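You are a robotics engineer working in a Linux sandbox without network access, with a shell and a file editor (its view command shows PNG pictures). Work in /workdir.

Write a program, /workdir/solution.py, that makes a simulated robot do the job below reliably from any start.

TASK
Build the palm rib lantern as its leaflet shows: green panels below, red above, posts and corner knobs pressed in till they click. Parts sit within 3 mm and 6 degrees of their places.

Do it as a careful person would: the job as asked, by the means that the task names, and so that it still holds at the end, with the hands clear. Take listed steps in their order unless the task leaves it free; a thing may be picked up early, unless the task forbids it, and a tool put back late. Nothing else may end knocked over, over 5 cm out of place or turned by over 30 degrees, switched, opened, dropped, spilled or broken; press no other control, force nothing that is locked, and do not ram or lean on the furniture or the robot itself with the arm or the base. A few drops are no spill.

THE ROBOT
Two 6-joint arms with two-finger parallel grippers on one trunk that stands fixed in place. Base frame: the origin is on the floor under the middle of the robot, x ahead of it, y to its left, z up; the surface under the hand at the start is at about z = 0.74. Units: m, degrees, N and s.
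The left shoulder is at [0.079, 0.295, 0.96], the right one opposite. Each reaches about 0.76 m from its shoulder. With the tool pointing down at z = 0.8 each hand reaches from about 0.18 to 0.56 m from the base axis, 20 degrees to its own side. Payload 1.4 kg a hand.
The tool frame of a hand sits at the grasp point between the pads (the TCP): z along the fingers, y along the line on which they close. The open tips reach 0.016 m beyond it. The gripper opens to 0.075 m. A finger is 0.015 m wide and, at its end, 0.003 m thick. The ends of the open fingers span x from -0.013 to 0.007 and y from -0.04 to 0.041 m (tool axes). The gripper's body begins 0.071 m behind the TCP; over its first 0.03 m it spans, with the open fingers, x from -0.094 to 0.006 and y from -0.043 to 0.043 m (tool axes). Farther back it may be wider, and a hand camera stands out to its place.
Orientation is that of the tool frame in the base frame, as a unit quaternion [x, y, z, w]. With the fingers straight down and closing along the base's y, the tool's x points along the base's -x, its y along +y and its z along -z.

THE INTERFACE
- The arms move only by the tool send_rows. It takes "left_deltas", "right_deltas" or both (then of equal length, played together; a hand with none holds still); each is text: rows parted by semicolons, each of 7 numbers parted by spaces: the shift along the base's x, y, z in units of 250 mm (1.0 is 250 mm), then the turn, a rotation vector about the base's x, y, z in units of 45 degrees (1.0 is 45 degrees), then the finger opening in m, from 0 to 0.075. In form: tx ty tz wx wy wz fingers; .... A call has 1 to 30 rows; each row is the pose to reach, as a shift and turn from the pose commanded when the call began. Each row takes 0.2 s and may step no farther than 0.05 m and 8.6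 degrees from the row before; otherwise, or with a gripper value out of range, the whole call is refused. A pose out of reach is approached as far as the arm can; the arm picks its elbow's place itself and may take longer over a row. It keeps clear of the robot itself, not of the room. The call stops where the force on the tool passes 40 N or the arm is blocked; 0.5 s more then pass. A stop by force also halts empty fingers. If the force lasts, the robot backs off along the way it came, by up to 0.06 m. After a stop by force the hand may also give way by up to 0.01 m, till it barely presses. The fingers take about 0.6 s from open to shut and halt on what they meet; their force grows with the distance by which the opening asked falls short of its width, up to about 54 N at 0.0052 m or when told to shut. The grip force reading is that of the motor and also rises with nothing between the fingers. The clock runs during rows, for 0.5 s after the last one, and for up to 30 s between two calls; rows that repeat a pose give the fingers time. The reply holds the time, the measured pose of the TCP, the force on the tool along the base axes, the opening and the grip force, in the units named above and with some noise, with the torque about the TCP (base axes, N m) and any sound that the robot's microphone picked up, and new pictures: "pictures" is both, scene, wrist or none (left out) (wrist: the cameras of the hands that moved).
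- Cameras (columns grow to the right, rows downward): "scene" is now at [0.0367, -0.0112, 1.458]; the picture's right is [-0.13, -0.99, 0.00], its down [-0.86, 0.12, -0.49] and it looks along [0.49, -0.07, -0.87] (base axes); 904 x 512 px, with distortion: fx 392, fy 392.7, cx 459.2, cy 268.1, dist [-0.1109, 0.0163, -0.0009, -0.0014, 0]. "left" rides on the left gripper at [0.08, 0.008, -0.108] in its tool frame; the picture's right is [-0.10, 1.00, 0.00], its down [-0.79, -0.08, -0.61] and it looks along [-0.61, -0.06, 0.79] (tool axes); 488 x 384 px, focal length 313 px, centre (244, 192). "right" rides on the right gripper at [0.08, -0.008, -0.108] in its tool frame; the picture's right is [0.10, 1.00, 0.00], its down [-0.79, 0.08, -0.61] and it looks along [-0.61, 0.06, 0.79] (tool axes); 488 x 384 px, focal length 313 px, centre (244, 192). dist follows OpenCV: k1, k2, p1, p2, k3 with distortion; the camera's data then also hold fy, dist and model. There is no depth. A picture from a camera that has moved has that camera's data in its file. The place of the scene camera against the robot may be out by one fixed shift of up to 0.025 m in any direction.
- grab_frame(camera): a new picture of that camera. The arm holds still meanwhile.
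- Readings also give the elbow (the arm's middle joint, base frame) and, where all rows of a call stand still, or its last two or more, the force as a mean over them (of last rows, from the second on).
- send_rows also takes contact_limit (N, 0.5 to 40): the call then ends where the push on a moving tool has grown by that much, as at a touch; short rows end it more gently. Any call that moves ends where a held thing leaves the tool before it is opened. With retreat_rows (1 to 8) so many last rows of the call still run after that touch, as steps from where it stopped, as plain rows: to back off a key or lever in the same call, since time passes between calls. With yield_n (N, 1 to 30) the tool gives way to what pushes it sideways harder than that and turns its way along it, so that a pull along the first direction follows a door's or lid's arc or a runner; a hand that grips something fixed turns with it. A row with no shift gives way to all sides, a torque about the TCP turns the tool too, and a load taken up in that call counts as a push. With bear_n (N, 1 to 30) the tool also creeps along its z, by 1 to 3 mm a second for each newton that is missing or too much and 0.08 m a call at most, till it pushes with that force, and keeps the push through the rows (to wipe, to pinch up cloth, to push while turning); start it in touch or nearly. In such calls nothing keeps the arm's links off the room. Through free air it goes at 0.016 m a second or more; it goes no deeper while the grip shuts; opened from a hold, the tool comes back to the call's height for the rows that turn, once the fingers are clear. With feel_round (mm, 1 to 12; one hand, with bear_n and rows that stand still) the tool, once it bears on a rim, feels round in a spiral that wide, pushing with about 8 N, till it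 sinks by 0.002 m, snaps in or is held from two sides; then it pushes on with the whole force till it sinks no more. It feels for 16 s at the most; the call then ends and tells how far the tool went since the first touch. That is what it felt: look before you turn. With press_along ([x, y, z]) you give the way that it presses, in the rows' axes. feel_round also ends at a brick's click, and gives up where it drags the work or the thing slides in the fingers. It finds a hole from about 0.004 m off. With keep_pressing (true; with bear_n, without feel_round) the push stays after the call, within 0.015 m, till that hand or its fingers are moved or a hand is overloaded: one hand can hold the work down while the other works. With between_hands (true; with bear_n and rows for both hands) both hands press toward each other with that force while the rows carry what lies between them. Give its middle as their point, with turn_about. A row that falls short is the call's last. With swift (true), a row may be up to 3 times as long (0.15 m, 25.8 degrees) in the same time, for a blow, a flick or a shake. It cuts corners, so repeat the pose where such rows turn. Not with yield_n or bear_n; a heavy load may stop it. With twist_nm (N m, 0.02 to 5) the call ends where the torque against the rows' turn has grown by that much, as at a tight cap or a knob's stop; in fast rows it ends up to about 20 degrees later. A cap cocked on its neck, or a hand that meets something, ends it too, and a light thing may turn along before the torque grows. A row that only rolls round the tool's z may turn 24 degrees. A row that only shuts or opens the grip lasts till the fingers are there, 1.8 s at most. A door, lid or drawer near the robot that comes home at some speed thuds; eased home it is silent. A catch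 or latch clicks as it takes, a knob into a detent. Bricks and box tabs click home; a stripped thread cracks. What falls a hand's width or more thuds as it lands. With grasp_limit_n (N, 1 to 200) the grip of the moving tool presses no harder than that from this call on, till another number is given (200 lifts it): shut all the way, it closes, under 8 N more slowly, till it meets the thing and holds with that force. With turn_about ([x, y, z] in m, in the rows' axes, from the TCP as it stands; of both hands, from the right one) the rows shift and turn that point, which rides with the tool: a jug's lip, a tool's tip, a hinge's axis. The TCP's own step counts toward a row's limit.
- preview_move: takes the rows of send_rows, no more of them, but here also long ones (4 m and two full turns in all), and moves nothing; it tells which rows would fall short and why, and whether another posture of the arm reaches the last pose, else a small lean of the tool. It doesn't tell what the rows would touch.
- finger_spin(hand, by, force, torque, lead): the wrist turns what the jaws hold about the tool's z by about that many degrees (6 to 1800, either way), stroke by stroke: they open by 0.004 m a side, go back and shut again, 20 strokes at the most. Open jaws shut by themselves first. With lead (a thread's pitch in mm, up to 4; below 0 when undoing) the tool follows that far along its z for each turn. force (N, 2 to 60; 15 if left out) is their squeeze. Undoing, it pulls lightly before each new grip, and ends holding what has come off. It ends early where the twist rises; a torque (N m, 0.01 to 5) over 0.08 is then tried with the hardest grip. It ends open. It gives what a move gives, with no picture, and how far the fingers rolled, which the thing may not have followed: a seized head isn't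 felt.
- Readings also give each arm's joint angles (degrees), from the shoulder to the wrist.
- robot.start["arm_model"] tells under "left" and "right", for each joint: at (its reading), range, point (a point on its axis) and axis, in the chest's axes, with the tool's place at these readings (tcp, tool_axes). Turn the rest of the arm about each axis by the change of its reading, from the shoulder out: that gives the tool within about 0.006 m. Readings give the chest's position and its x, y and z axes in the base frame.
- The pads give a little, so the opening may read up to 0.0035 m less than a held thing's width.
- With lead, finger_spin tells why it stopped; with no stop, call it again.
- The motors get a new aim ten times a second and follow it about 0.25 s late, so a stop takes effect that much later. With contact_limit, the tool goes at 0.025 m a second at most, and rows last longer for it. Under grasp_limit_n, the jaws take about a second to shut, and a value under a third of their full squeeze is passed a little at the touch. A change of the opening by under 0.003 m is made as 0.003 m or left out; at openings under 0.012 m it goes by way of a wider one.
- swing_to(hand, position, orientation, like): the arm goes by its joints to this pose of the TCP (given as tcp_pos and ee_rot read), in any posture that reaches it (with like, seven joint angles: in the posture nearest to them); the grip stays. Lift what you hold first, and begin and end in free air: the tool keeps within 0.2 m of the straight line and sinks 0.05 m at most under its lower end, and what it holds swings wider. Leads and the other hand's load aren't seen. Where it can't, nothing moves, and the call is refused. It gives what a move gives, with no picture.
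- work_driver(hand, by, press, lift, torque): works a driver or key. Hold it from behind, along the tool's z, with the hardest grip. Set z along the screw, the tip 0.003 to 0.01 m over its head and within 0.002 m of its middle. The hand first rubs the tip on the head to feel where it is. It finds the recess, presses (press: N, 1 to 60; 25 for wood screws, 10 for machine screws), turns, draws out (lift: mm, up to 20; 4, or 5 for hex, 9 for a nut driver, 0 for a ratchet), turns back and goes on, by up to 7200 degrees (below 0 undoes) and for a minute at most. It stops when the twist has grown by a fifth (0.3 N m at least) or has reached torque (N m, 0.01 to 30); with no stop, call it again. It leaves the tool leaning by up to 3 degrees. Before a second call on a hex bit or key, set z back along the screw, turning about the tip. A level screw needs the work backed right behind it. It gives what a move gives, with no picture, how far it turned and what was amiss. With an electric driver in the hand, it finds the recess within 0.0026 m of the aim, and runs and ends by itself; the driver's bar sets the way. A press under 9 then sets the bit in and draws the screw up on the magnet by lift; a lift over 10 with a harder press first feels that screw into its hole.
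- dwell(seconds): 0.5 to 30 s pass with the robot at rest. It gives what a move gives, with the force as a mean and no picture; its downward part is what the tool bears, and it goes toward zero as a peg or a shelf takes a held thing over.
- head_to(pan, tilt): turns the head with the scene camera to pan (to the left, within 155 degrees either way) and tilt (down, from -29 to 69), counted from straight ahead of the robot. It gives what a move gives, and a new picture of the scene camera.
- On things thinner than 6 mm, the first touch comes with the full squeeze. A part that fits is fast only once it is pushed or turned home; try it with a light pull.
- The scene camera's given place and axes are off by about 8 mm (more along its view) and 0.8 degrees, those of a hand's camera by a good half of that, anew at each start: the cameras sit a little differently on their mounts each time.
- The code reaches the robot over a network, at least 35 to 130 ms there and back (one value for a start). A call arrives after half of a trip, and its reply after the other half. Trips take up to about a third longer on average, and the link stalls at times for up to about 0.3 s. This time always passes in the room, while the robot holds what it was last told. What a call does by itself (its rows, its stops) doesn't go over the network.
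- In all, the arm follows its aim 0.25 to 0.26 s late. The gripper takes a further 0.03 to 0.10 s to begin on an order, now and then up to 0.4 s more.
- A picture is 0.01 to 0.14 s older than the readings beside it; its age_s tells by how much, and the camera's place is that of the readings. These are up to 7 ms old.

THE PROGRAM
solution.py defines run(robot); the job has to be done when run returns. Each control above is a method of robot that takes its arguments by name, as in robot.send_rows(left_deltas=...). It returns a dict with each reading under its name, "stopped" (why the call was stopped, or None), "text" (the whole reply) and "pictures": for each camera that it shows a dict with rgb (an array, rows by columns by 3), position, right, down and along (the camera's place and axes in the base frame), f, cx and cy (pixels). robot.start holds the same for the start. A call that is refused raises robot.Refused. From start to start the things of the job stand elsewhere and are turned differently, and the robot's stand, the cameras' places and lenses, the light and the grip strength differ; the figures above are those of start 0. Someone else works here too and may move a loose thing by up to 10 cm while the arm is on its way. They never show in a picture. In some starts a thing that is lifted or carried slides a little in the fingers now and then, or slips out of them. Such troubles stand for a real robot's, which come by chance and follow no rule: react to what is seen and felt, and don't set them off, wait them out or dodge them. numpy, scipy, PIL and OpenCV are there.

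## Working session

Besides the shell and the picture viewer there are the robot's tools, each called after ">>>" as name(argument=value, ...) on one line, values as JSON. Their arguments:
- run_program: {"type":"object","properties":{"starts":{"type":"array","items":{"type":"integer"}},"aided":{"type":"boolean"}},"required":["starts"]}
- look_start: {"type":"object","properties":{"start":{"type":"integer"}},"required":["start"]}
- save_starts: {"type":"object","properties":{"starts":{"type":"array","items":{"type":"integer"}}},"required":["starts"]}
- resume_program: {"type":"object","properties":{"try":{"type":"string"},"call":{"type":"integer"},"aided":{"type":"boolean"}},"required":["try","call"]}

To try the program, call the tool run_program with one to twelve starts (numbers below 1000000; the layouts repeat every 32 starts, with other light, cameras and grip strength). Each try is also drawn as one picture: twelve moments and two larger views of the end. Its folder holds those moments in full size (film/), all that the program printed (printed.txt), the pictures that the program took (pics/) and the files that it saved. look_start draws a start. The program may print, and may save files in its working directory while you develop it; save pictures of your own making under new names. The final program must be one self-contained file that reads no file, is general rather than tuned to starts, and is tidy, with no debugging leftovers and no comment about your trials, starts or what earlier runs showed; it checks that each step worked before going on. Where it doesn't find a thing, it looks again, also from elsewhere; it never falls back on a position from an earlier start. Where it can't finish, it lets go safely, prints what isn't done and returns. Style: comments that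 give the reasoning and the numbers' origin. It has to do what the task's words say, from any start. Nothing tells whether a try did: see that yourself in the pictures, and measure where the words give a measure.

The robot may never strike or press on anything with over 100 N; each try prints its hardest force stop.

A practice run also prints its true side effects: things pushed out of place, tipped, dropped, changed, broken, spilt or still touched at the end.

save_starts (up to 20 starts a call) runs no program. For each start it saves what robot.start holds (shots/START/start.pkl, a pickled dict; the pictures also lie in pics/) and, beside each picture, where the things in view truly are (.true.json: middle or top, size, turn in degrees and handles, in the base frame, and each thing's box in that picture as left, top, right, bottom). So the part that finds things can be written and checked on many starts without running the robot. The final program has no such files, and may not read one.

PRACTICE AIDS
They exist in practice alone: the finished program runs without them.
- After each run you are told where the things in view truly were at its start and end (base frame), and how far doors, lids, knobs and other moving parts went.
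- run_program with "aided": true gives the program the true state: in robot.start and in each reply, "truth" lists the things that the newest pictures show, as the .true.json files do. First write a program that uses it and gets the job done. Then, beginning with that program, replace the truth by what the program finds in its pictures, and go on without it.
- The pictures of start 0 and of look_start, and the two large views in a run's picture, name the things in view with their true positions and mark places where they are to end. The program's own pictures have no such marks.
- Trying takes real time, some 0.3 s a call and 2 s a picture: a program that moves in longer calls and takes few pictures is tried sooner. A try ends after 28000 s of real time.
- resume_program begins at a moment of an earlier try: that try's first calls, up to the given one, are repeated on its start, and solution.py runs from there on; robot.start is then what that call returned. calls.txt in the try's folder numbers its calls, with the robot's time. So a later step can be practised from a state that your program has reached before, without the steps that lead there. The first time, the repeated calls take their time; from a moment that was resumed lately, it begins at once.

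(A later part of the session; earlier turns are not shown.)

```bash
cd /workdir && cat src/p8*.py
```

```text
# ------------------------------------------------------------------------- taking and putting

def foot_of(kind):
    """A dozen points round a part's lower end."""
    foot = kind.cloud[kind.cloud[:, 2] < 0.02]
    return foot[::len(foot) // 12]


class Worker(Bench):
    """Takes parts and puts them in their seats."""

    def expect(self, cameras, *things):
        """Looks at things and gives up the first that is missing; a holder comes before its contents."""
        things = [thing for thing in things if thing]
        for thing, there in zip(things, self.look(cameras, *things)):
            if there is False:
                if not isinstance(thing.parent, Arm):
                    # What is missed twice in one place may well be there, but no longer standing.
                    place = thing.pose[:3, 3]
                    again = any(kind is thing.kind and length(place - other) < 0.05 for kind, other in self.empty_places)
                    self.lose(thing, dropped=again or tilt_of(thing.pose) > 45)
                    self.empty_places.append((thing.kind, place))
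                    if thing.kind in RACKED:  # more likely seen badly than gone
                        cameras[0].arm.stops.append(cameras[0].arm.pose)
                raise Trouble(f"the {thing.kind.name} is not where it was")

    def best_view(self, arm, marks, elevation=35, avoid=None, others=None):
        """True joint angles from which the arm's camera sees most of the marks (points), or None.

        From 35 degrees above, heights still show well and the table lies behind the marks.
        avoid is a direction along which the camera should not look.
        """
        target = marks.mean(0)
        views = self.views(arm, target, (0.2, 0.4), (45 - elevation, 110 - elevation), 0.4, 1200)
        views = views[arm.apart(views, others) > 0.025]
        cameras = arm.pose_at(views) @ arm.camera.given
        sights = unit(cameras[:, :3, 3] - target)
        costs = length(cameras[:, :3, 3] - target) / 0.1 + np.maximum(25 - arm.room(views), 0) / 20
        costs += ((np.degrees(np.arcsin(sights[:, 2])) - elevation) / 26) ** 2
        if avoid is not None:
            costs += 4 * (sights @ avoid) ** 2
        things, blinds = [thing for thing in self.things if thing.parent is not arm], arm.other.blinds()
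        own = [SimpleNamespace(kind=kind, pose=shift(y=side * 0.0375)) for side, kind in FINGERS.items()]

        def hindrance(index, limit):
            eye, to_tool = cameras[index][:3, 3], arm.camera.given @ inverse(cameras[index])
            hidden = first_hits(own, arm.camera.given[:3, 3], carry(to_tool, marks))[0] < 1
            if 6 * hidden.mean() < limit:
                hidden |= (first_hits(things, eye, marks)[0] < 0.96) | behind_balls(blinds, eye, marks)
            if 6 * hidden.mean() > limit or arm.gaps(views[index], 0.075, others=others)[0] < 0.025:
                return np.inf, None
            return 6 * hidden.mean(), views[index]

        return cheapest(np.where(costs.argsort().argsort() < 150, costs, np.inf), hindrance)[2]

    # ---- taking

    def approach(self, plan):
        """Brings the open hand round the part, looking on the way."""
        arm, part = plan.arm, plan.part
        planned, loose = part.pose, part.parent if part.parent in self.parts else part
        loose.let_slide(1 * MM, 0.3)
        arm.travel(arm.joints_at(backed(part.pose @ plan.take, [STANDOFF])[0]), grip=plan.opening)
        for distance in (0.03, 0, None):
            self.expect([arm.camera], part)
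            if length(part.pose[:3, 3] - planned[:3, 3]) > 0.012:
                raise Trouble(f"the {part.kind.name} has been moved")
            if distance is not None:
                arm.glide(backed(part.pose @ plan.take, [distance])[0])
        tight = plan.cost > 4  # such a grip has little room, or lies at the end of the reach
        arm.settle(part.pose @ plan.take, GRIP_POINT[None], (0.7 if tight else 1.2) * MM, tries=4 if tight else 2)

    def seize(self, plan):
        """Shuts the hand on the part, which from then on rides with it."""
        arm, part = plan.arm, plan.part
        arm.set_grip(0, grasp_limit_n=HANDLING[part.kind].squeeze)
        # The pads centre the part and square it up; its place between them stays as it was.
        pads = shift(*GRIP_POINT)
        off = twist_of(inverse(arm.pose @ pads) @ part.pose @ plan.take @ pads)
        part.put(arm, pads @ nudge(off * [1, 0, 1, 0, 1, 0]) @ inverse(plan.grip @ pads), np.zeros(6))
        part.loosen_about(arm.pose @ pads, spread([1 * MM, 0.4 * MM, 1 * MM], [1, 1.5, 1]))
        arm.held, arm.held_width = part, plan.width
        arm.check_hold()

    def lift(self, arm):
        """Draws the held part straight up till it is free."""
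        poses = raised(arm.pose, np.arange(0.02, 0.2, 0.01))
        joints = arm.joints_at(poses)
        joints = joints[np.cumprod(arm.room(joints) > 0) > 0]
        if not len(joints):
            raise Trouble(f"the {arm.held.kind.name} is too far out to be lifted")
        gaps = arm.gaps(joints, load=arm.load())
        arm.glide(poses[np.argmax(np.minimum(gaps, 0.02) - 1e-4 * np.arange(len(gaps)))], step=0.006)

    def hand_across(self, giver):
        """Passes a post or a panel that was picked up flat to the other hand, which takes it as from the rack.

        The hands meet in a V over the table's middle, higher than all things.
        """
        part = giver.held
        if part.kind is POST:
            alike, family = spins(POST), holds([(0, 0, 120)], [15], 15, 18, 16)
        else:
            alike = np.vstack([spins(part.kind), spins(part.kind) @ shift(z=PANEL_HEIGHT * MM) @ turn("y", 180)])
            family = holds([(-10, 0, 53)], [20], 20, 6, 22)
        (grip,), _, (width,), (opening,) = family
        # Of the four ways round that look alike, one has the giver above the part and at its far end.
        tools = alike @ inverse(part.local)
        way = np.argmax(10 * tools[:, 0, 3] - giver.sign * tools[:, 1, 2])
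        x, z, yaw, pitch, lean = np.array(box((0.38, 0.42, 0.46), (1.0, 1.04), (-30, 0, 30), (15, 30, 45), (35, 45, 55))).T
        places = shift(x, 0, z) @ turn("z", yaw) @ turn("y", -pitch) @ turn("x", lean * giver.sign) @ shift(z=0.02 - grip[2, 3])
        costs = 0
        for arm, tool in ((giver, tools[way]), (giver.other, grip)):
            gaps = arm.gaps(np.nan_to_num(arm.joints_at(places @ tool)), skip=[part], others=arm.PARKED)
            costs = costs + posture_costs(arm, backed(places @ tool, [0, STANDOFF])) + 10 * step_up(gaps, 0.04, 0.01)
        giver.travel(giver.joints_at(places[np.argmin(costs)] @ tools[way]))
        self.measure_held(giver, None, [giver.camera])
        plan = SimpleNamespace(part=part, arm=giver.other, take=inverse(alike[way]) @ grip, grip=grip,
                               width=width, opening=opening, cost=0)
        self.approach(plan)
        self.seize(plan)
        giver.held = None
        giver.set_grip(0.075)
        giver.glide(backed(giver.pose, [STANDOFF])[0], step=0.008)

    # ---- putting

    def over(self, plan, heights):
        """The tool's poses that hold the part so high over its seat."""
        return shift(z=heights) @ plan.seat.pose @ inverse(plan.part.local)

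    def measure_held(self, arm, parent, cameras):
        """Looks at the held part, which may have slid and swung between the pads, and at what it goes into."""
        part = arm.held
        part.loosen_about(arm.pose @ shift(*GRIP_POINT), spread([1.5 * MM, 0.1 * MM, 1.5 * MM], [0.3, 1.5, 0.3]))
        if parent:
            parent.let_slide(0.3 * MM, 0.2)
        in_hand, in_place = self.look(cameras, part, parent or part)
        if parent and in_place is False:
            self.lose(parent)
            raise Trouble(f"the {parent.kind.name} is not where it was")
        if parent and in_hand is False:
            raise Trouble(f"the {part.kind.name} has shifted in the hand")

    def bring(self, plan):
        """Carries the part to over its seat.  Returns the cameras that can watch it go in."""
        arm, other, hover = plan.arm, plan.arm.other, HANDLING[plan.part.kind].hover
        top = plan.seat.entry + hover
        arm.travel(arm.joints_at(self.over(plan, top)))
        marks = carry(plan.part.pose, foot_of(plan.part.kind))
        way = arm.joints_at(np.vstack([self.over(plan, np.linspace(0, top, 3)), backed(self.over(plan, plan.drop), [0.04])]))
        # The second camera should look across the first one's line of sight, and at a panel's face.
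        avoid = plan.part.pose[:3, 0] if plan.part.kind in PANELS.values() else unit(arm.camera.pose[:3, 3] - marks.mean(0))
        view = self.best_view(other, np.vstack([marks, marks - hover * Z]), avoid=avoid, others=np.nan_to_num(way))
        if view is None:
            return [arm.camera]
        other.travel(view, grip=0.075)
        return [arm.camera, other.camera]

    def height(self, plan):
        return plan.part.pose[2, 3] - plan.seat.pose[2, 3]

    def lower(self, plan, height, push=0.0, aside=None):
        """Lets the part down to a height over its seat; returns the height that it has got to.

        With aside (x, y), it is first raised off what it rests on, and comes down that far to the side.
        """
        start = self.height(plan)
        rise = np.zeros(0) if aside is None else start + np.array([0, 2, 3, 3, 3, 3]) * MM
        fall = np.linspace(np.r_[start, rise][-1], height, 4 + int(min(abs(start - height) / MM, 20 - len(rise))))
        poses = self.over(plan, np.r_[rise, fall, [height] * 4])
        if aside is not None:
            poses[2:, :2, 3] += aside
        plan.arm.shiver(poses, 0.45, push)
        return self.height(plan)

    def slide_in(self, plan):
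        """Lowers the part by stages, short ones at the mouth; False if it does not find its way in.

        The arm gives 0.4 N per millimetre that it is kept from going, so a stage presses but lightly.
        The mouths catch a part from 1.5 mm off, so six tries that far round the aim double the range.
        """
        entry = plan.seat.entry
        stages = [entry - depth * MM for depth in (5, 15, 25, 35, 65, 100) if entry - depth * MM > plan.drop + 2 * MM]
        asides = [None, *ring(1.5 * MM, 0, sides=6)[[0, 2, 4, 1, 3, 5], :2]]
        for height in stages + [plan.drop]:
            allowed = height + (3 * MM if height > entry - 6 * MM else 5 * MM)
            if not any(self.lower(plan, height, aside=aside) < allowed for aside in asides):
                # A panel is in its grooves only below the pegs and the flare, 30 mm down.
                if self.height(plan) > entry - (0.03 if plan.part.kind in PANELS.values() else 0.007):
                    return False
                self.lower(plan, height, push=6)
        if not plan.drop:
            self.lower(plan, 0, push=2.5)
        return True

    def back_up(self, plan):
        plan.arm.glide(self.over(plan, plan.seat.entry + HANDLING[plan.part.kind].hover), step=0.006)

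    def insert(self, plan, cameras):
        """Lines the part up over its seat in two steps, with a look before each, and lets it down."""
        arm, entry = plan.arm, plan.seat.entry
        for _ in range(4):
            for height, within in ((entry + 6 * MM, 2 * MM), (entry + 3 * MM, 0.6 * MM)):
                self.measure_held(plan.arm, plan.seat.parent, cameras)
                arm.settle(self.over(plan, height), carry(plan.part.local, foot_of(plan.part.kind)), within)
            if self.height(plan) < entry + 7 * MM and self.slide_in(plan):
                return
            print(f"The {plan.part.kind.name} hangs {self.height(plan) / MM:.0f} mm over its seat.")
            self.back_up(plan)
        raise Trouble(f"the {plan.part.kind.name} does not go into its seat")

    def press(self, plan, since):
        """Presses ever harder till a snap is heard after the given call.

        The push leans a little towards the lantern's middle, so that the base cannot tip over its edge.
        """
        way = unit(-Z + 0.08 * unit((plan.seat.parent.pose[:3, 3] - plan.seat.pose[:3, 3]) * [1, 1, 0]))

        def clicked():
            return any("snap" in sound or "click" in sound for sound in self.sounds[since:])

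        for force in (16, 22, 28, 34, 40):
            if clicked():
                break
            plan.arm.glide(self.over(plan, 0))
            if not plan.arm.pulse(force * way):
                break
        return clicked()

    def press_home(self, plan, cameras, since):
        """Presses a post or a knob in and lets go.  One that has not clicked is taken afresh later."""
        presses = self.unclicked.pop(plan.part, 0) + 1
        if not self.press(plan, since):
            self.unclicked[plan.part] = presses
            plan.arm.glide(self.over(plan, 0))
            self.measure_held(plan.arm, self.base, cameras)
            if self.height(plan) > plan.seat.entry - 3 * MM:
                self.back_up(plan)
                raise Trouble(f"the {plan.part.kind.name} has missed its seat")
        self.release(plan)

    def release(self, plan):
        """Opens the hand and draws it back; the part is taken to stand in its seat."""
        arm, part, seat = plan.arm, plan.part, plan.seat
        arm.glide(self.over(plan, max(self.height(plan), 0)))  # unstrained, so that the hand does not spring
        if seat.parent:
            part.put(seat.parent, seat.local, IN_SEAT[BASE])
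        else:
            part.put(None, shift(*(part.pose - seat.pose)[:2, 3]) @ seat.pose, np.zeros(6))
            part.let_slide(3 * MM, 3)
        arm.held = None
        arm.set_grip(arm.held_width + 8 * MM)
        arm.glide(backed(arm.pose, [0.04])[0], step=0.008)

    def leave(self, plan, cameras):
        """Lets go of a part that has no click, and looks whether it is down in its seat.

        Lifted out again it could jam and take the lantern along, so it is only ever pushed on down.
        """
        for attempt in range(3):
            self.release(plan)
            self.expect(cameras, plan.seat.parent, plan.part)
            # The edges of a panel's rails, 7 mm apart, can be taken for each other; the frame will tell.
            if self.height(plan) < (8 if plan.part.kind in PANELS.values() else 5) * MM:
                return
            if attempt == 2 or self.height(plan) < plan.drop:
                break
            plan.arm.glide(plan.part.pose @ plan.grip, step=0.008)
            self.seize(plan)
            self.lower(plan, plan.drop, push=6)
        self.faults.append(f"a {plan.part.kind.name} seems to stand {self.height(plan) / MM:.0f} mm too high")

    def put(self, plan):
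        """Puts the held part in its seat."""
        cameras = self.bring(plan)
        since = len(self.sounds)
        self.insert(plan, cameras)
        if plan.seat.clicks:
            self.press_home(plan, cameras, since)
        else:
            self.leave(plan, cameras)

    def set_down(self, plan):
        """Puts the held part on the table, where a millimetre does not matter.

        The base is slid there: held by one side, it is too heavy to be lifted.
        """
        arm, part = plan.arm, plan.part
        if part is not self.base:
            arm.travel(arm.joints_at(self.over(plan, HANDLING[part.kind].hover)))
            self.measure_held(arm, None, [arm.camera])
        arm.glide(self.over(plan, plan.drop + (1 if part is self.base else 4) * MM), step=0.008)
        self.lower(plan, plan.drop, push=0 if plan.drop else 1.5)
        self.release(plan)
        self.expect([arm.camera], part)

    def carry_out(self, plan):
        arm, part = plan.arm, plan.part
        arm.other.park()
        if arm.held is None:
            in_lantern = part.parent is self.base
            self.approach(plan)
            self.seize(plan)
            if in_lantern:
                return self.press_home(plan, [arm.camera], len(self.sounds))
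            if part is not self.base:
                self.lift(arm)
        if plan.seat.parent:
            self.put(plan)
        elif part.kind in PICKING_UP:
            self.hand_across(arm)
        else:
            self.set_down(plan)
```

```bash
cd /workdir && cat src/p9*.py
```

```text
# ------------------------------------------------------------------------------------- the job

def leaflet_seats(base):
    """The lantern's seats in the order of the leaflet's steps."""
    corners = shift(*(CORNERS * POST_AT * MM).T)
    walls = turn("z", [0, 90, 180, 270]) @ shift(y=POST_AT * MM)
    middle = [np.eye(4)]
    foot = BASE_TOP - TENON
    shoulder, peg = foot + POST_SHOULDER, foot + POST_LENGTH
    deck = shoulder + FRAME_TOP
    # Kind, places, height of its underside when home, and height at which it first meets something.
    steps = [(CUP, middle, RECESS_FLOOR, BASE_TOP), (CANDLE, middle, RECESS_FLOOR + CUP_FLOOR, RECESS_FLOOR + 22),
             (POST, corners, foot, BASE_TOP), (PANELS[GREEN], walls, BASE_TOP, peg),
             (PANELS[RED], walls, BASE_TOP + PANEL_HEIGHT, peg), (FRAME, middle, shoulder, peg),
             (KNOB, corners, deck, peg), (ROOF, middle, deck - ROOF_PLUG, deck)]
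    return [Seat(kind, base, shift(z=home * MM) @ place, (first - home) * MM, clicks=kind in (POST, KNOB))
            for kind, places, home, first in steps for place in places]


class Job(Worker):
    """Makes room, slides the base to where both hands reach all over it, and follows the leaflet."""

    def __init__(self, robot):
        super().__init__(robot)
        self.seats += leaflet_seats(self.base)
        self.steps = list(dict.fromkeys(seat.kind for seat in self.seats))
        self.fetched = []  # parts that have been put down nearer by
        self.searched = 0  # how often each place has been searched in vain

    def loose(self):
        return [part for part in self.parts if part.parent is None and part not in self.lost]

    def spare(self, kind):
        return [part for part in self.of_kind(kind) if part.parent is not self.base or part in self.lost]

    def overlook(self):
        """Clears the scene camera's view, and finds again what is not where it was."""
        self.park()
        self.overview = self.take_picture(self.head)
        for part in self.loose():
            # Nothing is learnt from this coarse view, whose errors would be the same each time.
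            share = self.observe(part, self.overview, self.head, enough=2)
            evidence = self.evidence(part, self.overview, self.head)
            if evidence is not None and evidence < (0.7 if share is not None and share < 0.5 else 0):
                self.lose(part)
        self.search_picture(self.overview, self.head)
        if not self.lost and not any(arm.held for arm in self.arms):
            self.fence(self.overview)

    def peer(self, marks, **options):
        """Brings a free hand's camera to where it sees the marks, and returns it; None if it cannot."""
        arm = self.arms[int(marks[:, 1].mean() < 0)]
        arm = arm.other if arm.held else arm
        if not arm.other.held:
            arm.other.park()
        view = self.best_view(arm, marks, **options)
        if view is None:
            return None
        arm.travel(view, grip=0.075)
        return arm.camera

    def inspect(self, parts):
        """Looks closely at parts that seem out of reach, as the scene camera places them to 5 mm only."""
        for part in parts:
            top = part.kind.cloud[part.kind.cloud[:, 2] > 0.6 * part.kind.cloud[:, 2].max()]
            camera = not isinstance(part.parent, Arm) and self.peer(carry(part.pose, top[::1 + len(top) // 20]))
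            if camera:
                (part.parent or part).let_slide(3 * MM, 1)
                self.expect([camera], part.parent, part)
                if not self.plain_to_see(part):
                    self.lose(part)

    def hunt(self, part):
        """Searches with the hands' cameras, first where the scene camera cannot see."""
        places = np.array(box(np.arange(0.2, 0.8, 0.08), np.arange(-0.6, 0.5, 0.08), [TABLE]))
        patches = places[:, None] + np.array(box(*[np.linspace(-0.04, 0.04, 5)] * 2, [0.01]))
        before_wall = self.wall.kind.gaps(self.wall.pose, patches.reshape(-1, 3)).reshape(len(places), -1) > 0
        hidden = (before_wall & ~self.bare(patches)).mean(1)
        last = part.pose[:3, 3] if part.pose[2, 3] else [0.4, 0, 0]  # a part that was never seen is at the origin
        nearness = length((places - last)[:, :2]) / (1 if part.pose[2, 3] else 3)
        chosen = np.argsort(nearness / 0.1 - 2 * np.minimum(hidden, 0.5) + 3 * self.searched)[:16]
        self.searched = self.searched + np.isin(np.arange(len(places)), chosen)
        for index in chosen:
            camera = self.peer(patches[index, ::2])
            if camera:
                self.look([camera])
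                self.search_picture(*self.shots[0], places[index, :2, None] + [-0.16, 0.16])
            if part not in self.lost:
                self.searched = 0
                return
        self.lose(part, dropped=True)
        raise Trouble(f"the {part.kind.name} is nowhere to be seen")

    def examine(self, part):
        """Finds a fallen part anew from above: seen from one of its ends, it could lie either way round."""
        marks = carry(part.pose, part.kind.cloud[::1 + len(part.kind.cloud) // 20])
        camera = part.parent is None and self.peer(marks, elevation=80)
        if camera:
            self.lose(part)
            self.look([camera])
            self.search_picture(*self.shots[0], marks.mean(0)[:2, None] + [-0.12, 0.12])
            if part in self.lost:
                raise Trouble(f"the {part.kind.name} does not lie where it seemed to")
        self.dropped.remove(part)

    # ---- making room

    def crowding(self, spot, part, pose):
        """Whether a part at this pose is in the way of the base's slide to the spot, or of the hands there."""
        cloud = carry(pose, part.kind.cloud) * [1, 1, 0] + (TABLE + 0.01) * Z
        way = between(self.base.pose, spot, np.linspace(0, 1, 12))
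        slide = min(BASE.gaps(step, cloud).min() for step in way[1:])
        return slide < 0.012 or (part.kind in HANDLING and BASE.gaps(spot, cloud.mean(0)[None])[0] < 0.05)

    def work_spot(self):
        """Where the lantern is best built.  The hands reach least far at its top; both reach all of it
        when it stands about 0.34 m out, midway between the shoulders and square to them."""
        quarter = turn("z", 90 * np.round(yaw_of(self.base.pose) / 90))
        places = np.array(box(np.arange(0.31, 0.42, 0.01), np.arange(-0.09, 0.091, 0.015), [TABLE]))
        others = [part for part in self.loose() if part is not self.base]
        racks = self.of_kind(POST_RACK, PANEL_RACK)

        def trouble(index, _):
            spot = shift(*places[index]) @ quarter
            if not self.bare(carry(spot, np.array(box(*[np.linspace(-0.08, 0.08, 7)] * 2, [0]))), self.things).all():
                return np.inf, None
            blockers = [part for part in others if self.crowding(spot, part, part.pose)]
            room = min(rack.kind.gaps(rack.pose, carry(spot, BASE.cloud)).min() for rack in racks)
            if set(blockers) & set(racks):
                return np.inf, None
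            return len(blockers) + (max(0.05 - room, 0) / 0.02) ** 2, spot

        spot = cheapest(length((places[:, :2] - [0.34, 0]) / [0.035, 0.04]) ** 2, trouble)[2]
        if spot is None:
            raise Trouble("there is no room to build the lantern")
        return spot

    def open_places(self, part, rest, spot):
        """Seats on bare table near the part, with room round them and clear of the lantern's spot.

        rest is how the part is to stand or lie, given at the origin.
        """
        places = np.array(box(np.arange(0.26, 0.54, 0.02), np.arange(-0.56, 0.56, 0.02), [TABLE]))
        reach = length(carry(rest, part.kind.cloud)[:, :2]).max()
        around = np.vstack([ring(radius, 0, sides=16) for radius in (reach / 2, reach + 0.012)])
        places = places[self.bare(places[:, None] + around, [part]).all(1)]
        probes = (places[:, None] + around + 0.01 * Z).reshape(-1, 3)
        room = np.min([other.kind.gaps(other.pose, probes).reshape(-1, len(around)).min(1)
                       for other in self.things if other is not part and len(other.kind.blocks)], 0)
        places = places[(room > max(0.013, 0.043 - reach)) & (length(places - spot[:3, 3]) > reach + 0.14)]
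        seats = []
        for place in places[np.argsort(length(places - part.pose[:3, 3]) + np.abs(places[:, 0] - 0.38))]:
            pose = shift(*place) @ rest
            if (len(seats) < 8 and all(length((pose - seat.pose)[:3, 3]) > 0.05 for seat in seats)
                    and not self.crowding(spot, part, pose)):
                seats.append(Seat(part.kind, None, pose))
        return seats

    def plan_aside(self, part, spot, limit=np.inf):
        """A plan to stand a part in its rack, or on the table clear of the lantern's spot."""
        if part.kind in RACKED:
            seats = self.free_seats(part.kind, False)
        else:
            seats = self.open_places(part, turn("z", yaw_of(part.pose)), spot)
        return choose(self.arms, part, seats, limit) if seats else None

    def plan_lying(self, part):
        """A plan to lay a fallen part down elsewhere, so that it can be stood up from there."""
        lies, spot = part.local, self.base.pose
        if not choose(self.arms, part, [Seat(part.kind, None, lies)]):
            return None
        for yaw in (180, 135, -135, 90, -90, 45, -45):
            for seat in self.open_places(part, turn("z", yaw) @ LYING[part.kind], spot)[:4]:
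                part.local = seat.local
                onward = self.plan_aside(part, spot, limit=12)
                part.local = lies
                plan = onward and choose(self.arms, part, [seat])
                if plan:
                    return plan
        return None

    def shut_in(self, part, spot):
        """Whether a lantern at the spot would keep the hands from the part."""
        if length(part.pose[:3, 3] - spot[:3, 3]) > 0.25:
            return False
        things = self.things
        self.things = things + [SimpleNamespace(kind=LANTERN, pose=spot)]
        plan = choose(self.arms, part, [Seat(part.kind, None, part.pose)])
        self.things = things
        return plan is None

    def next_for_base(self, spot):
        """The next move towards having the base at the spot, or None when it is there."""
        off = twist_of(inverse(spot) @ self.base.pose)
        if length(off[:2]) < 0.015 and abs(np.degrees(off[5])) < 8:
            return None
        blockers = [part for part in self.loose() if part is not self.base and part.kind in HANDLING
                    and self.crowding(spot, part, part.pose)]
        for plan in (self.plan_aside(part, spot) for part in blockers):
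            if plan:
                return plan
        if blockers:
            self.inspect(blockers)
            raise Trouble(f"the {blockers[0].kind.name} cannot be put out of the base's way")
        for part in self.loose():
            plan = part is not self.base and part.kind in HANDLING and self.shut_in(part, spot) and self.plan_aside(part, spot)
            if plan:
                return plan
        plan = choose(self.arms, self.base, [Seat(BASE, None, spot)], turning=False)
        if not plan:
            self.inspect([self.base])
            raise Trouble("the base cannot be reached")
        return plan

    # ---- building

    def next_for(self, kind):
        """The next move towards filling the seats for a kind of part, the far ones first; None when all are done."""
        held = [arm.held for arm in self.arms if arm.held]
        for part, presses in self.unclicked.items():
            if part.parent is self.base and part not in self.lost and presses < 3 and not held:
                plan = choose(self.arms, part, [Seat(part.kind, self.base, part.local, 0.015, clicks=True)], turning=False)
                if plan:
                    return plan
        seats = self.free_seats(kind, True)
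        if not seats:
            return None
        parts = held or [part for part in self.spare(kind) if part not in self.lost]
        for part in parts if kind in PICKING_UP else []:
            # Only one that was picked up flat is held less than 50 mm from its foot.
            flat = inverse(part.local)[2, 3] < 0.05 if held else tilt_of(part.pose) > 45
            plan = flat and choose(self.arms, part, [Seat(kind, None, part.pose)], turning=False, ways=PICKING_UP)
            if plan:
                return plan
        for seat in sorted(seats, key=lambda seat: -seat.pose[0, 3]):
            best = None
            for part in sorted(parts, key=lambda part: length(part.pose[:3, 3] - seat.pose[:3, 3])):
                best = choose(self.arms, part, [seat], best.cost - 0.3 if best else np.inf) or best
            if best and (best.cost < 5 or best.part.parent or best.part in self.fetched):
                return best
        # Where no one grip suits both ends, the part is put down nearer by and taken afresh.
        for part in parts:
            lying = part.parent is None and tilt_of(part.pose) > 45
            plan = self.fetched.count(part) < 3 and (self.plan_aside(part, self.base.pose) or lying and self.plan_lying(part))
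            if plan:
                self.fetched.append(part)
                return plan
        if best:
            return best
        self.inspect(parts)
        raise Trouble(f"no {kind.name} can be reached")

    def get_clear(self):
        """After a trouble: gets the hands out into free air, with whatever they hold."""
        for arm in self.arms:
            if arm.gaps(arm.joints, load=arm.load())[0] > (0.05 if self.lost else 0.015):
                continue
            if arm.held:
                self.lift(arm)
            else:
                arm.set_grip(min(arm.opening + 0.008, 0.075))
                way_out = backed(arm.pose, [0.04, 0.03, 0.02, 0.01, 0])
                arm.glide(way_out[np.argmax(arm.room(arm.joints_at(way_out)) > 0)], step=0.008)

    def persist(self, kind, next_move):
        """Carries out moves till none is left, looking over the table before each one."""
        failures, troubled = 0, False
        while True:
            try:
                if troubled:
                    troubled = False
                    self.get_clear()
                self.overlook()
                for part in self.lost[:]:
                    # A large thing that is not known could be run into.  A knob can wait till it is needed,
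                    # as those that are missed stand behind the racks' contents.
                    if part in self.lost and (part.kind is not KNOB or kind is KNOB and set(self.spare(kind)) <= set(self.lost)):
                        self.hunt(part)
                for part in self.dropped - set(self.lost):
                    self.examine(part)
                plan = next_move()
                if plan is None:
                    return
                self.carry_out(plan)
                if plan.seat.parent is self.base:
                    failures = 0
            except (Trouble, self.robot.Refused) as trouble:
                failures, troubled = failures + 1, True
                print(f"Trouble: {trouble}.")
                if failures > 5:
                    raise Trouble(f"no headway with the {kind.name}") from trouble

    def prepare(self):
        self.survey()
        for arm in self.arms[::-1]:
            self.calibrate(arm)
        self.overlook()

    def place_base(self):
        spot = self.work_spot()
        self.persist(BASE, lambda: self.next_for_base(spot))

    def build(self):
        for kind in self.steps:
            self.persist(kind, functools.partial(self.next_for, kind))

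    def put_back(self):
        """Puts what is still held into its rack or on the table."""
        for arm in self.arms:
            plan = arm.held and self.plan_aside(arm.held, self.base.pose)
            if plan:
                self.carry_out(plan)

    def let_go(self):
        """Lets go of what could not be put back, as low as it will go."""
        for arm in self.arms:
            if arm.held:
                poses = raised(arm.pose, -np.arange(0, 0.3, 0.004))
                joints = arm.joints_at(poses)
                free = (arm.room(joints) > 0) & (arm.gaps(np.nan_to_num(joints), load=arm.load()) > 0)
                arm.glide(poses[max(np.argmin(free) - 1, 0)], step=0.006)
                arm.held.hand_over(None)
                arm.held = None
                arm.set_grip(arm.held_width + 0.015)

    def finish(self):
        """Leaves the hands empty and clear of the work, and tells what is not done."""
        for step in (self.get_clear, self.put_back, self.let_go, self.get_clear, self.park):
            try:
                step()
            except (Trouble, self.robot.Refused) as trouble:
                print(f"Trouble: {trouble}.")
        self.faults += [f"a {part.kind.name} has not clicked" for part in self.unclicked]
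        for kind in self.steps:
            missing = len(self.free_seats(kind, True))
            if missing:
                self.faults.append(f"{missing} x {kind.name} not put in")
        print("Not done: " + "; ".join(self.faults) + "." if self.faults else "The lantern is built.")


def run(robot):
    job = Job(robot)
    try:
        job.prepare()
        job.place_base()
        job.build()
    except (Trouble, robot.Refused) as trouble:
        print(f"Giving up: {trouble}.")
    job.finish()
```

```bash
cd /workdir && cat dev/sum.sh && dev/sum.sh 044 && awk 'length>120{print FILENAME": "FNR": "length}' src/*.py
```

```text
#!/bin/bash
cd /workdir; date; for d in runs/$1_*; do echo "== $d: $(grep -cE PECK $d/dev.txt) pecks"; grep -E 'Trouble|stopped|hangs|lost:|GAVE|Not done|built|robot.s body|STEP' $d/dev.txt | cut -c1-170 | uniq -c | head -${2:-14}; done
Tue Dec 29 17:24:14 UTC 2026
== runs/044_start100: 3 pecks
      1 Trouble: the knob is not where it was.
      1 The lantern is built.
== runs/044_start101: 0 pecks
      1 The lantern is built.
== runs/044_start102: 2 pecks
      9   lost: ['knob']
      1 Trouble: the candle is not where it was.
      4   lost: ['knob']
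      1 The lantern is built.
== runs/044_start103: 0 pecks
      1 The lantern is built.
== runs/044_start104: 12 pecks
      1 The lantern is built.
== runs/044_start105: 0 pecks
      1 Trouble: the knob is not where it was.
      1 The lantern is built.
== runs/044_start106: 0 pecks
      1 The lantern is built.
== runs/044_start107: 0 pecks
      1 The lantern is built.
== runs/044_start108: 0 pecks
      1 The lantern is built.
== runs/044_start109: 0 pecks
      1 The lantern is built.
== runs/044_start110: 0 pecks
      1 The lantern is built.
== runs/044_start111: 8 pecks
      1 The lantern is built.
src/p2_parts.py: 99: 124
src/p2_parts.py: 172: 123
src/p2_parts.py: 211: 127
src/p3_vision.py: 22: 124
src/p3_vision.py: 53: 121
src/p3_vision.py: 175: 128
src/p3_vision.py: 215: 123
src/p3_vision.py: 248: 126
src/p3_vision.py: 264: 134
src/p3_vision.py: 277: 125
src/p4_world.py: 139: 121
src/p4_world.py: 270: 134
src/p4_world.py: 272: 125
src/p5_motion.py: 113: 129
src/p6_bench.py: 66: 127
src/p6_bench.py: 76: 123
src/p6_bench.py: 169: 130
src/p6_bench.py: 173: 121
src/p6_bench.py: 272: 121
src/p6_bench.py: 300: 127
src/p7_plans.py: 200: 129
src/p8_skills.py: 22: 121
src/p8_skills.py: 112: 123
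src/p8_skills.py: 113: 128
src/p8_skills.py: 153: 125
src/p8_skills.py: 155: 124
src/p9_job.py: 208: 127
src/p9_job.py: 224: 123
src/p9_job.py: 246: 126
src/p9_job.py: 279: 129
```

```bash
cd /workdir && grep -n -i "peck\|aside" runs/044_start104/dev.txt | head -40; echo; grep -n -i "peck\|aside" runs/044_start111/dev.txt | head -40; cat dev/harness.py
```

```text
69:     lower #186 to 10.0 push 0.0 PECK [1.43 0.82] -> [ 1.33  2.13 14.43  0.25 -0.3  -0.07] F [-0.5, -1.2, -0.3] op 17.3 gf 54.8
70:     lower #187 to 10.0 push 0.0 PECK [-1.43  0.82] -> [-0.96  1.84 14.36 -0.09 -0.44 -0.23] F [-2.3, -0.3, 0.7] op 17.3 gf 55.5
71:     lower #188 to 10.0 push 0.0 PECK [-0.   -1.65] -> [ 0.45 -0.82 11.18  0.15 -0.42 -0.08] F [1.8, 1.6, 1.0] op 17.3 gf 54.7
83:     lower #226 to 10.0 push 0.0 PECK [1.43 0.82] -> [ 1.    0.35 13.37 -0.   -0.05  0.23] F [-1.2, -2.2, 0.6] op 17.3 gf 55.2
84:     lower #227 to 10.0 push 0.0 PECK [-1.43  0.82] -> [ 0.68 -0.21 11.16  0.05 -0.29 -0.1 ] F [0.1, 1.0, -0.6] op 17.3 gf 54.7
96:     lower #262 to 10.0 push 0.0 PECK [1.43 0.82] -> [ 1.15  2.61 14.82  0.22 -0.02  0.18] F [0.6, 1.1, 4.3] op 17.3 gf 55.5
97:     lower #263 to 10.0 push 0.0 PECK [-1.43  0.82] -> [ 0.2   3.22 14.71  0.3  -0.53 -0.25] F [0.0, -0.9, 1.7] op 17.3 gf 55.1
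98:     lower #264 to 10.0 push 0.0 PECK [-0.   -1.65] -> [-0.14 -2.21 14.61 -0.08 -0.14 -0.  ] F [-0.6, -1.1, 2.4] op 17.3 gf 55.6
99:     lower #265 to 10.0 push 0.0 PECK [0.   1.65] -> [ 0.5   2.82 14.87 -0.01 -0.3   0.14] F [-0.1, 1.5, 3.8] op 17.3 gf 54.4
100:     lower #266 to 10.0 push 0.0 PECK [-1.43 -0.82] -> [ 0.76 -1.62  9.97 -0.38 -0.42 -0.29] F [1.1, 0.9, 0.0] op 17.3 gf 54.0
255:     lower #655 to 8.0 push 0.0 PECK [1.43 0.82] -> [ 2.28  2.23 12.85  0.4  -0.68  0.13] F [-3.4, -2.5, 2.4] op 19.5 gf 55.2
256:     lower #656 to 8.0 push 0.0 PECK [-1.43  0.82] -> [-1.36  0.74  8.56 -0.2  -0.25  0.06] F [0.3, -0.2, -0.1] op 19.5 gf 55.0

54:     lower #149 to 10.0 push 0.0 PECK [1.43 0.82] -> [ 1.61  2.34 14.73  0.15 -0.1  -0.03] F [0.6, 0.9, 1.2] op 17.1 gf 55.4
55:     lower #150 to 10.0 push 0.0 PECK [-1.43  0.82] -> [-0.29  2.57 14.81  0.26 -0.34 -0.01] F [1.1, 1.2, 2.4] op 17.1 gf 54.6
56:     lower #151 to 10.0 push 0.0 PECK [-0.   -1.65] -> [ 1.61 -0.69 14.52  0.05 -0.56 -0.02] F [-2.0, -1.6, 0.4] op 17.1 gf 55.3
57:     lower #152 to 10.0 push 0.0 PECK [0.   1.65] -> [ 1.54  3.33 14.69  0.26 -0.46 -0.01] F [1.6, 1.9, 2.4] op 17.1 gf 54.7
58:     lower #153 to 10.0 push 0.0 PECK [-1.43 -0.82] -> [-0.79 -0.18 11.72  0.05  0.01 -0.04] F [0.5, 0.6, -0.4] op 17.1 gf 54.8
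70:     lower #187 to 10.0 push 0.0 PECK [1.43 0.82] -> [ 1.22  2.45 14.47  0.46 -0.16 -0.07] F [-1.3, -1.2, -0.5] op 17.1 gf 54.4
71:     lower #188 to 10.0 push 0.0 PECK [-1.43  0.82] -> [-0.94  2.75 14.3   0.46 -0.05 -0.07] F [-2.6, -1.2, -0.2] op 17.1 gf 55.0
72:     lower #189 to 10.0 push 0.0 PECK [-0.   -1.65] -> [-0.37 -0.45 12.08  0.25 -0.05 -0.1 ] F [-0.2, -0.5, -0.1] op 17.1 gf 54.7


# ---- dev harness: call log, checkpoints, overlays
import pickle, os, time, sys
_G = globals()
def _names():
    d = {k: v for k, v in _G.items() if isinstance(v, (type, Kind))}
    d.update({f'PANELS{k}': v for k, v in PANELS.items()}); d.update({f'FINGERS{k}': v for k, v in FINGERS.items()})
    return d
class _P(pickle.Pickler):
    def persistent_id(s, o):
        if isinstance(o, (type, Kind)): return s.ids.get(id(o))
        if isinstance(o, Spy): return 'robot'
        if isinstance(o, Picture): return 'none'
class _U(pickle.Unpickler):
    def persistent_load(s, k): return s.robot if k == 'robot' else None if k == 'none' else _names()[k]
class Spy:
    def __init__(s, robot, n=0): s.r = robot; s.start = robot.start; s.Refused = robot.Refused; s.n = n; s.truth = {}; s.t0 = time.time(); s.t = 0; s.wait = 0
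    def __getattr__(s, name):
        def f(**kw):
            w0 = time.time(); o = getattr(s.r, name)(**kw); s.wait += time.time() - w0; s.n += 1; s.t = o.get('t', s.t); s.last = o
            with open('log.pkl', 'ab') as fh: pickle.dump((s.n, name, kw, {k: ({c: {a: b for a, b in d.items() if a != 'rgb'} for c, d in v.items()} if k == 'pictures' and v else v) for k, v in o.items()}), fh)
            if 'truth' in o and o.get('pictures'): s.truth = o['truth']
            extra = {k: v for k, v in o.items() if not k.startswith(('left_', 'right_', 'chest', 'head', 'left j', 'right j')) and k not in ('t', 'text', 'pictures', 'truth', 'stops so far') and not k.startswith('stopped in') and v}
            if extra: print('   #%d %s %s' % (s.n, name, extra))
            return o
        return f
def save(bench, tag):
    with open(f'ck_{bench.robot.n:04d}_{tag}.pkl', 'wb') as f:
        p = _P(f); p.ids = {id(v): k for k, v in _names().items()}; p.dump(bench)
def load(path, robot):
    with open(path, 'rb') as f:
        u = _U(f); u.robot = Spy(robot, int(os.path.basename(path).split('_')[1])); return u.load()
_look = Bench.look
_obs = World.observe; _sh = {}
def _spy_obs(self, thing, *a, **k):
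    r = _obs(self, thing, *a, **k); _sh.setdefault(thing, []).append(r if r is None else round(float(r), 2)); return r
World.observe = _spy_obs
VERBOSE = True
def _spy_look(self, cameras, *wanted):
    camera = cameras[0]
    before = {t: inverse(camera.pose) @ t.pose for t in self.things}
    self.asked = (cameras, wanted); save(self, 'look'); _sh.clear(); n0 = self.robot.n
    r = _look(self, cameras, *wanted); n = self.robot.n
    if OVERLAYS:
        for k, (pic, c) in enumerate(self.shots): cv2.imwrite(f'ov_{n0 + 1 + k:04d}.jpg', overlay(self, pic, c, s=2 if c.arm else 1), [1, 85])
    if VERBOSE: print('  look #%d' % (n0 + 1), *[c.arm.side if c.arm else 'scene' for c in cameras], *['| %s %s %s' % (t.kind.name, _sh.get(t), np.array2string(mmdeg(twist_of(inverse(before[t]) @ inverse(camera.pose) @ t.pose)), precision=1) if s else s) for t, s in dict(zip(wanted, r)).items() if t in before and t.kind.name != 'finger'])
    return r
OVERLAYS = False
Bench.look = _spy_look
_fit = Bench.fit_shots
def _spy_fit(self, thing, **k):
    r = _fit(self, thing, **k)
    if k.get('enough') == 0.85 and 'doubt' not in k: print('  cal #%d %s %s %s' % (self.robot.n, self.shots[0][1].arm.side, thing.kind.name, r))
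    return r
Bench.fit_shots = _spy_fit
def where(t): return '%s %s yaw %.1f tilt %.1f' % (t.kind.name, (t.pose[:3, 3] * 1e3).round(1), yaw_of(t.pose), tilt_of(t.pose))
def forces(arm): o = arm.bench.robot.last; return 'F %s op %.1f gf %s' % (o.get(arm.side + '_mean force', o[arm.side + '_wrist_force']), arm.opening * 1e3, o[arm.side + '_finger_force'])
def patch(b):
    """brings a checkpoint of an older build up to date"""
    if not hasattr(b, 'seats'):
        b.seats = leaflet_seats(b.base); b.steps = list(dict.fromkeys(s.kind for s in b.seats))
        for r in b.of_kind(PANEL_RACK): b.seats += [Seat(k, r, s, SLOT_DEPTH) for s in PANEL_SLOTS for k in PANELS.values()]
        for r in b.of_kind(POST_RACK): b.seats += [Seat(POST, r, s, SLOT_DEPTH) for s in POST_SLOTS]
    for k, v in dict(dropped=set(), unclicked={}, fetched=[], searched=0, faults=[], empty_places=[]).items():
        if not hasattr(b, k) or type(getattr(b, k)) != type(v) and k != 'searched': setattr(b, k, v)
    for a in b.arms: a.stops = getattr(a, 'stops', [])
    if not any(t.kind is DECK_FRONT for t in b.things): Thing(b, DECK_FRONT, np.eye(4), np.zeros(6))
    return b
```

```bash
cd /workdir && cp -r src /tmp/src_044 && cat dev/ed.py && cat dev/ck.sh && cat dev/x4.py && awk 'length>120{print FILENAME": "FNR": "$0}' src/*.py; cat dev/dryall.sh; sed -n 1,60p dev/dry.py
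```

```text
def sub(f,a,b):
    f=f if '/' in f else __import__('glob').glob('/workdir/src/%s_*.py'%f)[0]
    s=open(f).read(); assert s.count(a)==1,(f,a,s.count(a)); open(f,'w').write(s.replace(a,b))
def cut(f,a,z,b):
    """replaces from the start of a up to (not including) z"""
    f=f if '/' in f else __import__('glob').glob('/workdir/src/%s_*.py'%f)[0]
    s=open(f).read(); assert s.count(a)==1,(f,a,s.count(a)); i=s.index(a); j=s.index(z,i+1) if z else len(s); open(f,'w').write(s[:i]+b+s[j:])
#!/bin/bash
# ck.sh 036_start33 412 [more tails] : builds the whole-job program, resuming at that checkpoint ('-' for none)
cd /workdir
if [ "$1" = "-" ]; then ck=None; shift; else ck="'/workdir/runs/$1/ck_$(printf %04d $2)_step.pkl'"; shift; shift; fi
sed "s|^CK = .*|CK = $ck|" dev/x4.py > /tmp/x4.py; dev/mk.sh /tmp/x4.py "$@"; grep '^CK' solution.py

# ---- whole job with checkpoints before each move
CK = None
VERBOSE = True
sys.stdout = open('dev.txt', 'w', buffering=1)
def tell(p): return '%s %s cost %.1f pitch %d drop %d' % (p.part.kind.name, p.arm.side, p.cost, round(np.degrees(np.arccos(-p.grip[2, 2]))), round(p.drop * 1e3)) + ' from %d,%d' % tuple(p.part.pose[:2, 3] * 1e3) + ' to %d,%d' % tuple(p.seat.pose[:2, 3] * 1e3)
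def off_seat(p): return twist_of(inverse(p.seat.pose) @ p.part.pose)
_over = Job.overlook
def _spy_over(self):
    save(self, 'step'); _over(self)
    if self.lost: print('  lost:', [t.kind.name for t in self.lost])
Job.overlook = _spy_over
_carry = Worker.carry_out
def _spy_carry(self, plan):
    print('== #%d t=%.0f real=%.0f wait=%.0f cpu=%.0f' % (self.robot.n, self.robot.t, time.time() - self.robot.t0, self.robot.wait, time.process_time()), tell(plan)); sys.stdout.flush()
    _carry(self, plan)
    print('   done, off seat', mmdeg(off_seat(plan)))
Worker.carry_out = _spy_carry
_lower = Worker.lower
def _spy_lower(self, plan, height, push=0.0, aside=None):
    r = _lower(self, plan, height, push, aside)
    if VERBOSE: print('     lower #%d to %.1f push %.1f %s ->' % (self.robot.n, height * 1e3, push, 'circle 0' if aside is None else 'PECK %s' % (aside * 1e3)), mmdeg(off_seat(plan)), forces(plan.arm))
    return r
Worker.lower = _spy_lower
def run(robot):
    if CK: job = patch(load(glob.glob(CK)[0], robot)); job.robot = job.robot if isinstance(job.robot, Spy) else None
    else:
        job = Job(Spy(robot)); job.prepare(); print(*[where(t) for t in job.loose()], 'lost', len(job.lost), sep='; ')
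    try:
        if not any(t.parent is job.base for t in job.parts): job.place_base()
        job.build(); print("ALL DONE")
    except Trouble as e: print("GAVE UP", e)
    finally: save(job, 'end')
    job.finish()
import glob
src/p2_parts.py: 99:                         points = points[~piece.contains(points + 0.3 * MM * (beside - 0.8 * (one + other) * (one @ other)))]
src/p2_parts.py: 172: CUP = Kind("cup", [Solid(lathe((22.3, 20.6), (22.3, 21.6)), LIGHT), Solid(lathe((22, 0), (22, 20.6)), BLUE, traced=False)],
src/p2_parts.py: 211: TRUNK = [block((-150, 90), (-90, 90), (850, 1600))] + [block((5, 115), (y - 55, y + 55), (850, 1020), 55) for y in (-300, 300)]
src/p3_vision.py: 22:         return step_up(hue, low - 4, low + 4) * step_up(hue, high + 4, high - 4) * step_up(strength, least / 2, least * 1.5)
src/p3_vision.py: 53:             x, y = x * radial + 2 * p1 * x * y + p2 * (r + 2 * x * x), y * radial + 2 * p2 * x * y + p1 * (r + 2 * y * y)
src/p3_vision.py: 175:         bold, faint = (rng.permutation(np.flatnonzero(self.bold == flag))[:count] for flag, count in ((True, 100), (False, 50)))
src/p3_vision.py: 215:         border = picture.border(self.colours[:, None], self.behind[:, None], moved(-1.8 * self.out), moved(2.2 * self.out))
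src/p3_vision.py: 248:     layers = np.stack([picture.shares[kind.colour] * (1 - covered), np.maximum(picture.shares[BLUE], 0.5 * covered), covered])
src/p3_vision.py: 264:             probe = unit(outline.out[chosen]) * np.maximum(length(outline.out[chosen]) * (3 if size > 0.07 else 1.5), 2 * MM)[:, None]
src/p3_vision.py: 277:         if shown and all(length(pose[:2, 3] - other[:2, 3]) > 0.02 or pose[:3, 2] @ other[:3, 2] < 0.9 for _, other in best):
src/p4_world.py: 139:         out[:, self.slots] = np.c_[by_joint @ np.radians(self.error_terms(self.read, self.slack)), adjoint(self.leaning)]
src/p4_world.py: 270:             self.covariance[thing.slots, thing.slots] = level @ np.diag(on_table(0.1, 4 * (len(rests) > 1) + 4 * lies) ** 2) @ level.T
src/p4_world.py: 272:             self.absorb(thing, camera, np.zeros(6), back.T @ np.diag([1, 1, 0, 0, 0, 0]) @ back / (4 * MM) ** 2, np.zeros(6))
src/p5_motion.py: 113:             return all((self.gaps(path[k::5], load=self.load()) >= needed[k::5]).all() for k in (2, 0, 3, 1, 4) if k < len(path))
src/p6_bench.py: 66:             camera.arm.take_pose(camera.arm.read_pose[:3, 3], (picture.given @ inverse(camera.given))[:3, :3], camera.arm.read)
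src/p6_bench.py: 76:         steady = [thing for thing in self.of_kind(BASE, FRAME, POST_RACK, PANEL_RACK) if not isinstance(thing.parent, Arm)]
src/p6_bench.py: 169:         return [seat for seat in self.seats if seat.kind is kind and (seat.parent is self.base) == in_lantern and not taken(seat)]
src/p6_bench.py: 173:         under = [seat for seat in self.free_seats(part.kind, True) if length(seat.pose[:2, 3] - part.pose[:2, 3]) < 0.02]
src/p6_bench.py: 272:         layers = np.maximum(picture.shares[BLUE], cv2.dilate(picture.covered(ignoring, self.head.pose), np.ones((5, 5))))
src/p6_bench.py: 300:             novelty = np.min([length(views - joints) for joints in visited], 0) if visited else -length(views[:, 4:] - [90, 0])
src/p7_plans.py: 200:                 bounds[left] += np.where(arm.gaps(arm.joints_at(poses[left]), opening, [part], others=arm.PARKED) > 0, 0, np.inf)
src/p8_skills.py: 22:                     again = any(kind is thing.kind and length(place - other) < 0.05 for kind, other in self.empty_places)
src/p8_skills.py: 112:         x, z, yaw, pitch, lean = np.array(box((0.38, 0.42, 0.46), (1.0, 1.04), (-30, 0, 30), (15, 30, 45), (35, 45, 55))).T
src/p8_skills.py: 113:         places = shift(x, 0, z) @ turn("z", yaw) @ turn("y", -pitch) @ turn("x", lean * giver.sign) @ shift(z=0.02 - grip[2, 3])
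src/p8_skills.py: 153:         way = arm.joints_at(np.vstack([self.over(plan, np.linspace(0, top, 3)), backed(self.over(plan, plan.drop), [0.04])]))
src/p8_skills.py: 155:         avoid = plan.part.pose[:3, 0] if plan.part.kind in PANELS.values() else unit(arm.camera.pose[:3, 3] - marks.mean(0))
src/p9_job.py: 208:             plan = part is not self.base and part.kind in HANDLING and self.shut_in(part, spot) and self.plan_aside(part, spot)
src/p9_job.py: 224:                 plan = choose(self.arms, part, [Seat(part.kind, self.base, part.local, 0.015, clicks=True)], turning=False)
src/p9_job.py: 246:             plan = self.fetched.count(part) < 3 and (self.plan_aside(part, self.base.pose) or lying and self.plan_lying(part))
src/p9_job.py: 279:                     if part in self.lost and (part.kind is not KNOB or kind is KNOB and set(self.spare(kind)) <= set(self.lost)):
#!/bin/bash
cd /workdir; export OMP_NUM_THREADS=1 OPENBLAS_NUM_THREADS=1
python3 dev/dry.py $(seq 0 15) > /tmp/d1.txt 2>&1 &
python3 dev/dry.py $(seq 16 31) > /tmp/d2.txt 2>&1; wait; cat /tmp/d1.txt /tmp/d2.txt > /tmp/d.txt
python3 - <<'E'
import re
for l in open('/tmp/d.txt'):
    w=l.split(); i=l.find('!!')
    print(*w[:2],*[x for x in (l[:i] if i>=0 else l).split()[2:] if '>' in x or (re.search(r':([\d.]+)',x) and float(re.search(r':([\d.]+)',x)[1])>5)], l[i:].strip()[:110] if i>=0 else '')
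E
# offline dry run of the plans on saved layouts: dry.py n...
exec(open('/workdir/dev/replay.py').read())
SEED=int(os.environ.get('SEED',0))
_n0=_names
def _names(): return {'kind':ROOF,**{k:v for k,v in _n0().items() if k!='kind'}}
def offline(n):
    c='/tmp/laycache/ck_0000_%d.pkl'%n; os.makedirs('/tmp/laycache',exist_ok=True); os.chdir('/tmp/laycache')
    if not os.path.exists(c):
        b=offline0(n); b.call=None; b.pic=b.overview.data; save(b,n)
    b=patch(load(c,Fake)); b.overview=Picture(b.pic); b.overview.blinds=np.zeros((0,4)); rng=np.random.default_rng(SEED*100+n)
    for a in b.arms:
        a.errors=a.errors if not SEED else pickle.load(open('/workdir/dev/cals.pkl','rb'))[SEED-1][1].copy(); a.read=a.reading_for(a.PARKED); a.correct(np.zeros(30)); a.read_pose=a.command=tool_pose(a.sign,a.read)
    b.fence(b.overview); b.faults=[]; b.inspect=lambda p: None; return b
def offline0(n):
    old=glob.glob('/workdir/runs/00[89]_start%d/log.pkl'%n)
    if old: o=pickle.load(open(old[0],'rb'))[-1][4]
    else:
        for d in [d for d in sorted(glob.glob('/workdir/runs/0[2-9]?_start%d'%n))[::-1] if os.path.exists(d+'/log.pkl')]:
            log=readlog(os.path.basename(d)); k=[k for k in log if log[k][1].get('camera')=='scene' and 'truth' in log[k][2]]
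            if k and k[0]<20: o=reply_at(os.path.basename(d),k[0],log); break
    class R: start=pickle.load(open('/workdir/shots/0/start.pkl','rb')); Refused=Exception
    b=Job(Spy(R)); b.call=lambda name,**k:{'pictures':{'scene':o['pictures']['scene']}}
    for a in b.arms: a.read=a.reading_for(a.PARKED); a.correct(np.zeros(30)); a.read_pose=a.command=tool_pose(a.sign,a.read)
    b.survey(); b.base,=b.of_kind(BASE); b.overview.data=o['pictures']['scene']
    tr=[t for t in o['truth'] if t['name']=='lantern base'][0]; d=shift(*(np.array(tr['centre'][:2])-b.base.pose[:2,3]))
    for t in b.parts:
        if t.parent is None and t not in b.lost: t.local=d@t.local
    b.head.error=inverse(b.head.given)@d@b.head.pose; b.fence(b.overview)
    return b
def tell(p): return '%s%s:%.1f/%d%s'%(p.part.kind.name[:3],p.arm.side[0].upper(),p.cost,round(np.degrees(np.arccos(-p.grip[2,2]))),'/d%d'%round(p.drop*1e3) if p.drop else '')+('' if p.seat.parent and p.seat.parent.kind is BASE else '>%d,%d'%tuple(p.seat.pose[:2,3]*1e3))
def fake(b,p):
    p.part.put(p.seat.parent,p.seat.local,np.zeros(6))
if __name__=='__main__':
  for n in map(int,sys.argv[1:]):
    try: b=offline(n)
    except (NameError,FileNotFoundError): print(n,'no data'); continue
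    out=[]; t0=time.time()
    try:
        spot=b.work_spot()
        for k in range(8):
            p=b.next_for_base(spot)
            if not p: break
            out.append(tell(p)); fake(b,p)
        for kind in b.steps:
            for k in range(10):
                if not b.free_seats(kind,True) or not [t for t in b.spare(kind) if t not in b.lost]: break
                try: p=b.next_for(kind)
                except Trouble as e: out.append('!!%s %s'%(e,[(t.pose[:2,3]*1e3).round().tolist() for t in b.spare(kind) if t not in b.lost])); break
                out.append(tell(p)); fake(b,p)
    except Trouble as e: out.append('!!%s'%e)
    topview(b,'/tmp/top%d.png'%n); print(n,'%.0fs'%(time.time()-t0),*out,flush=True)
```

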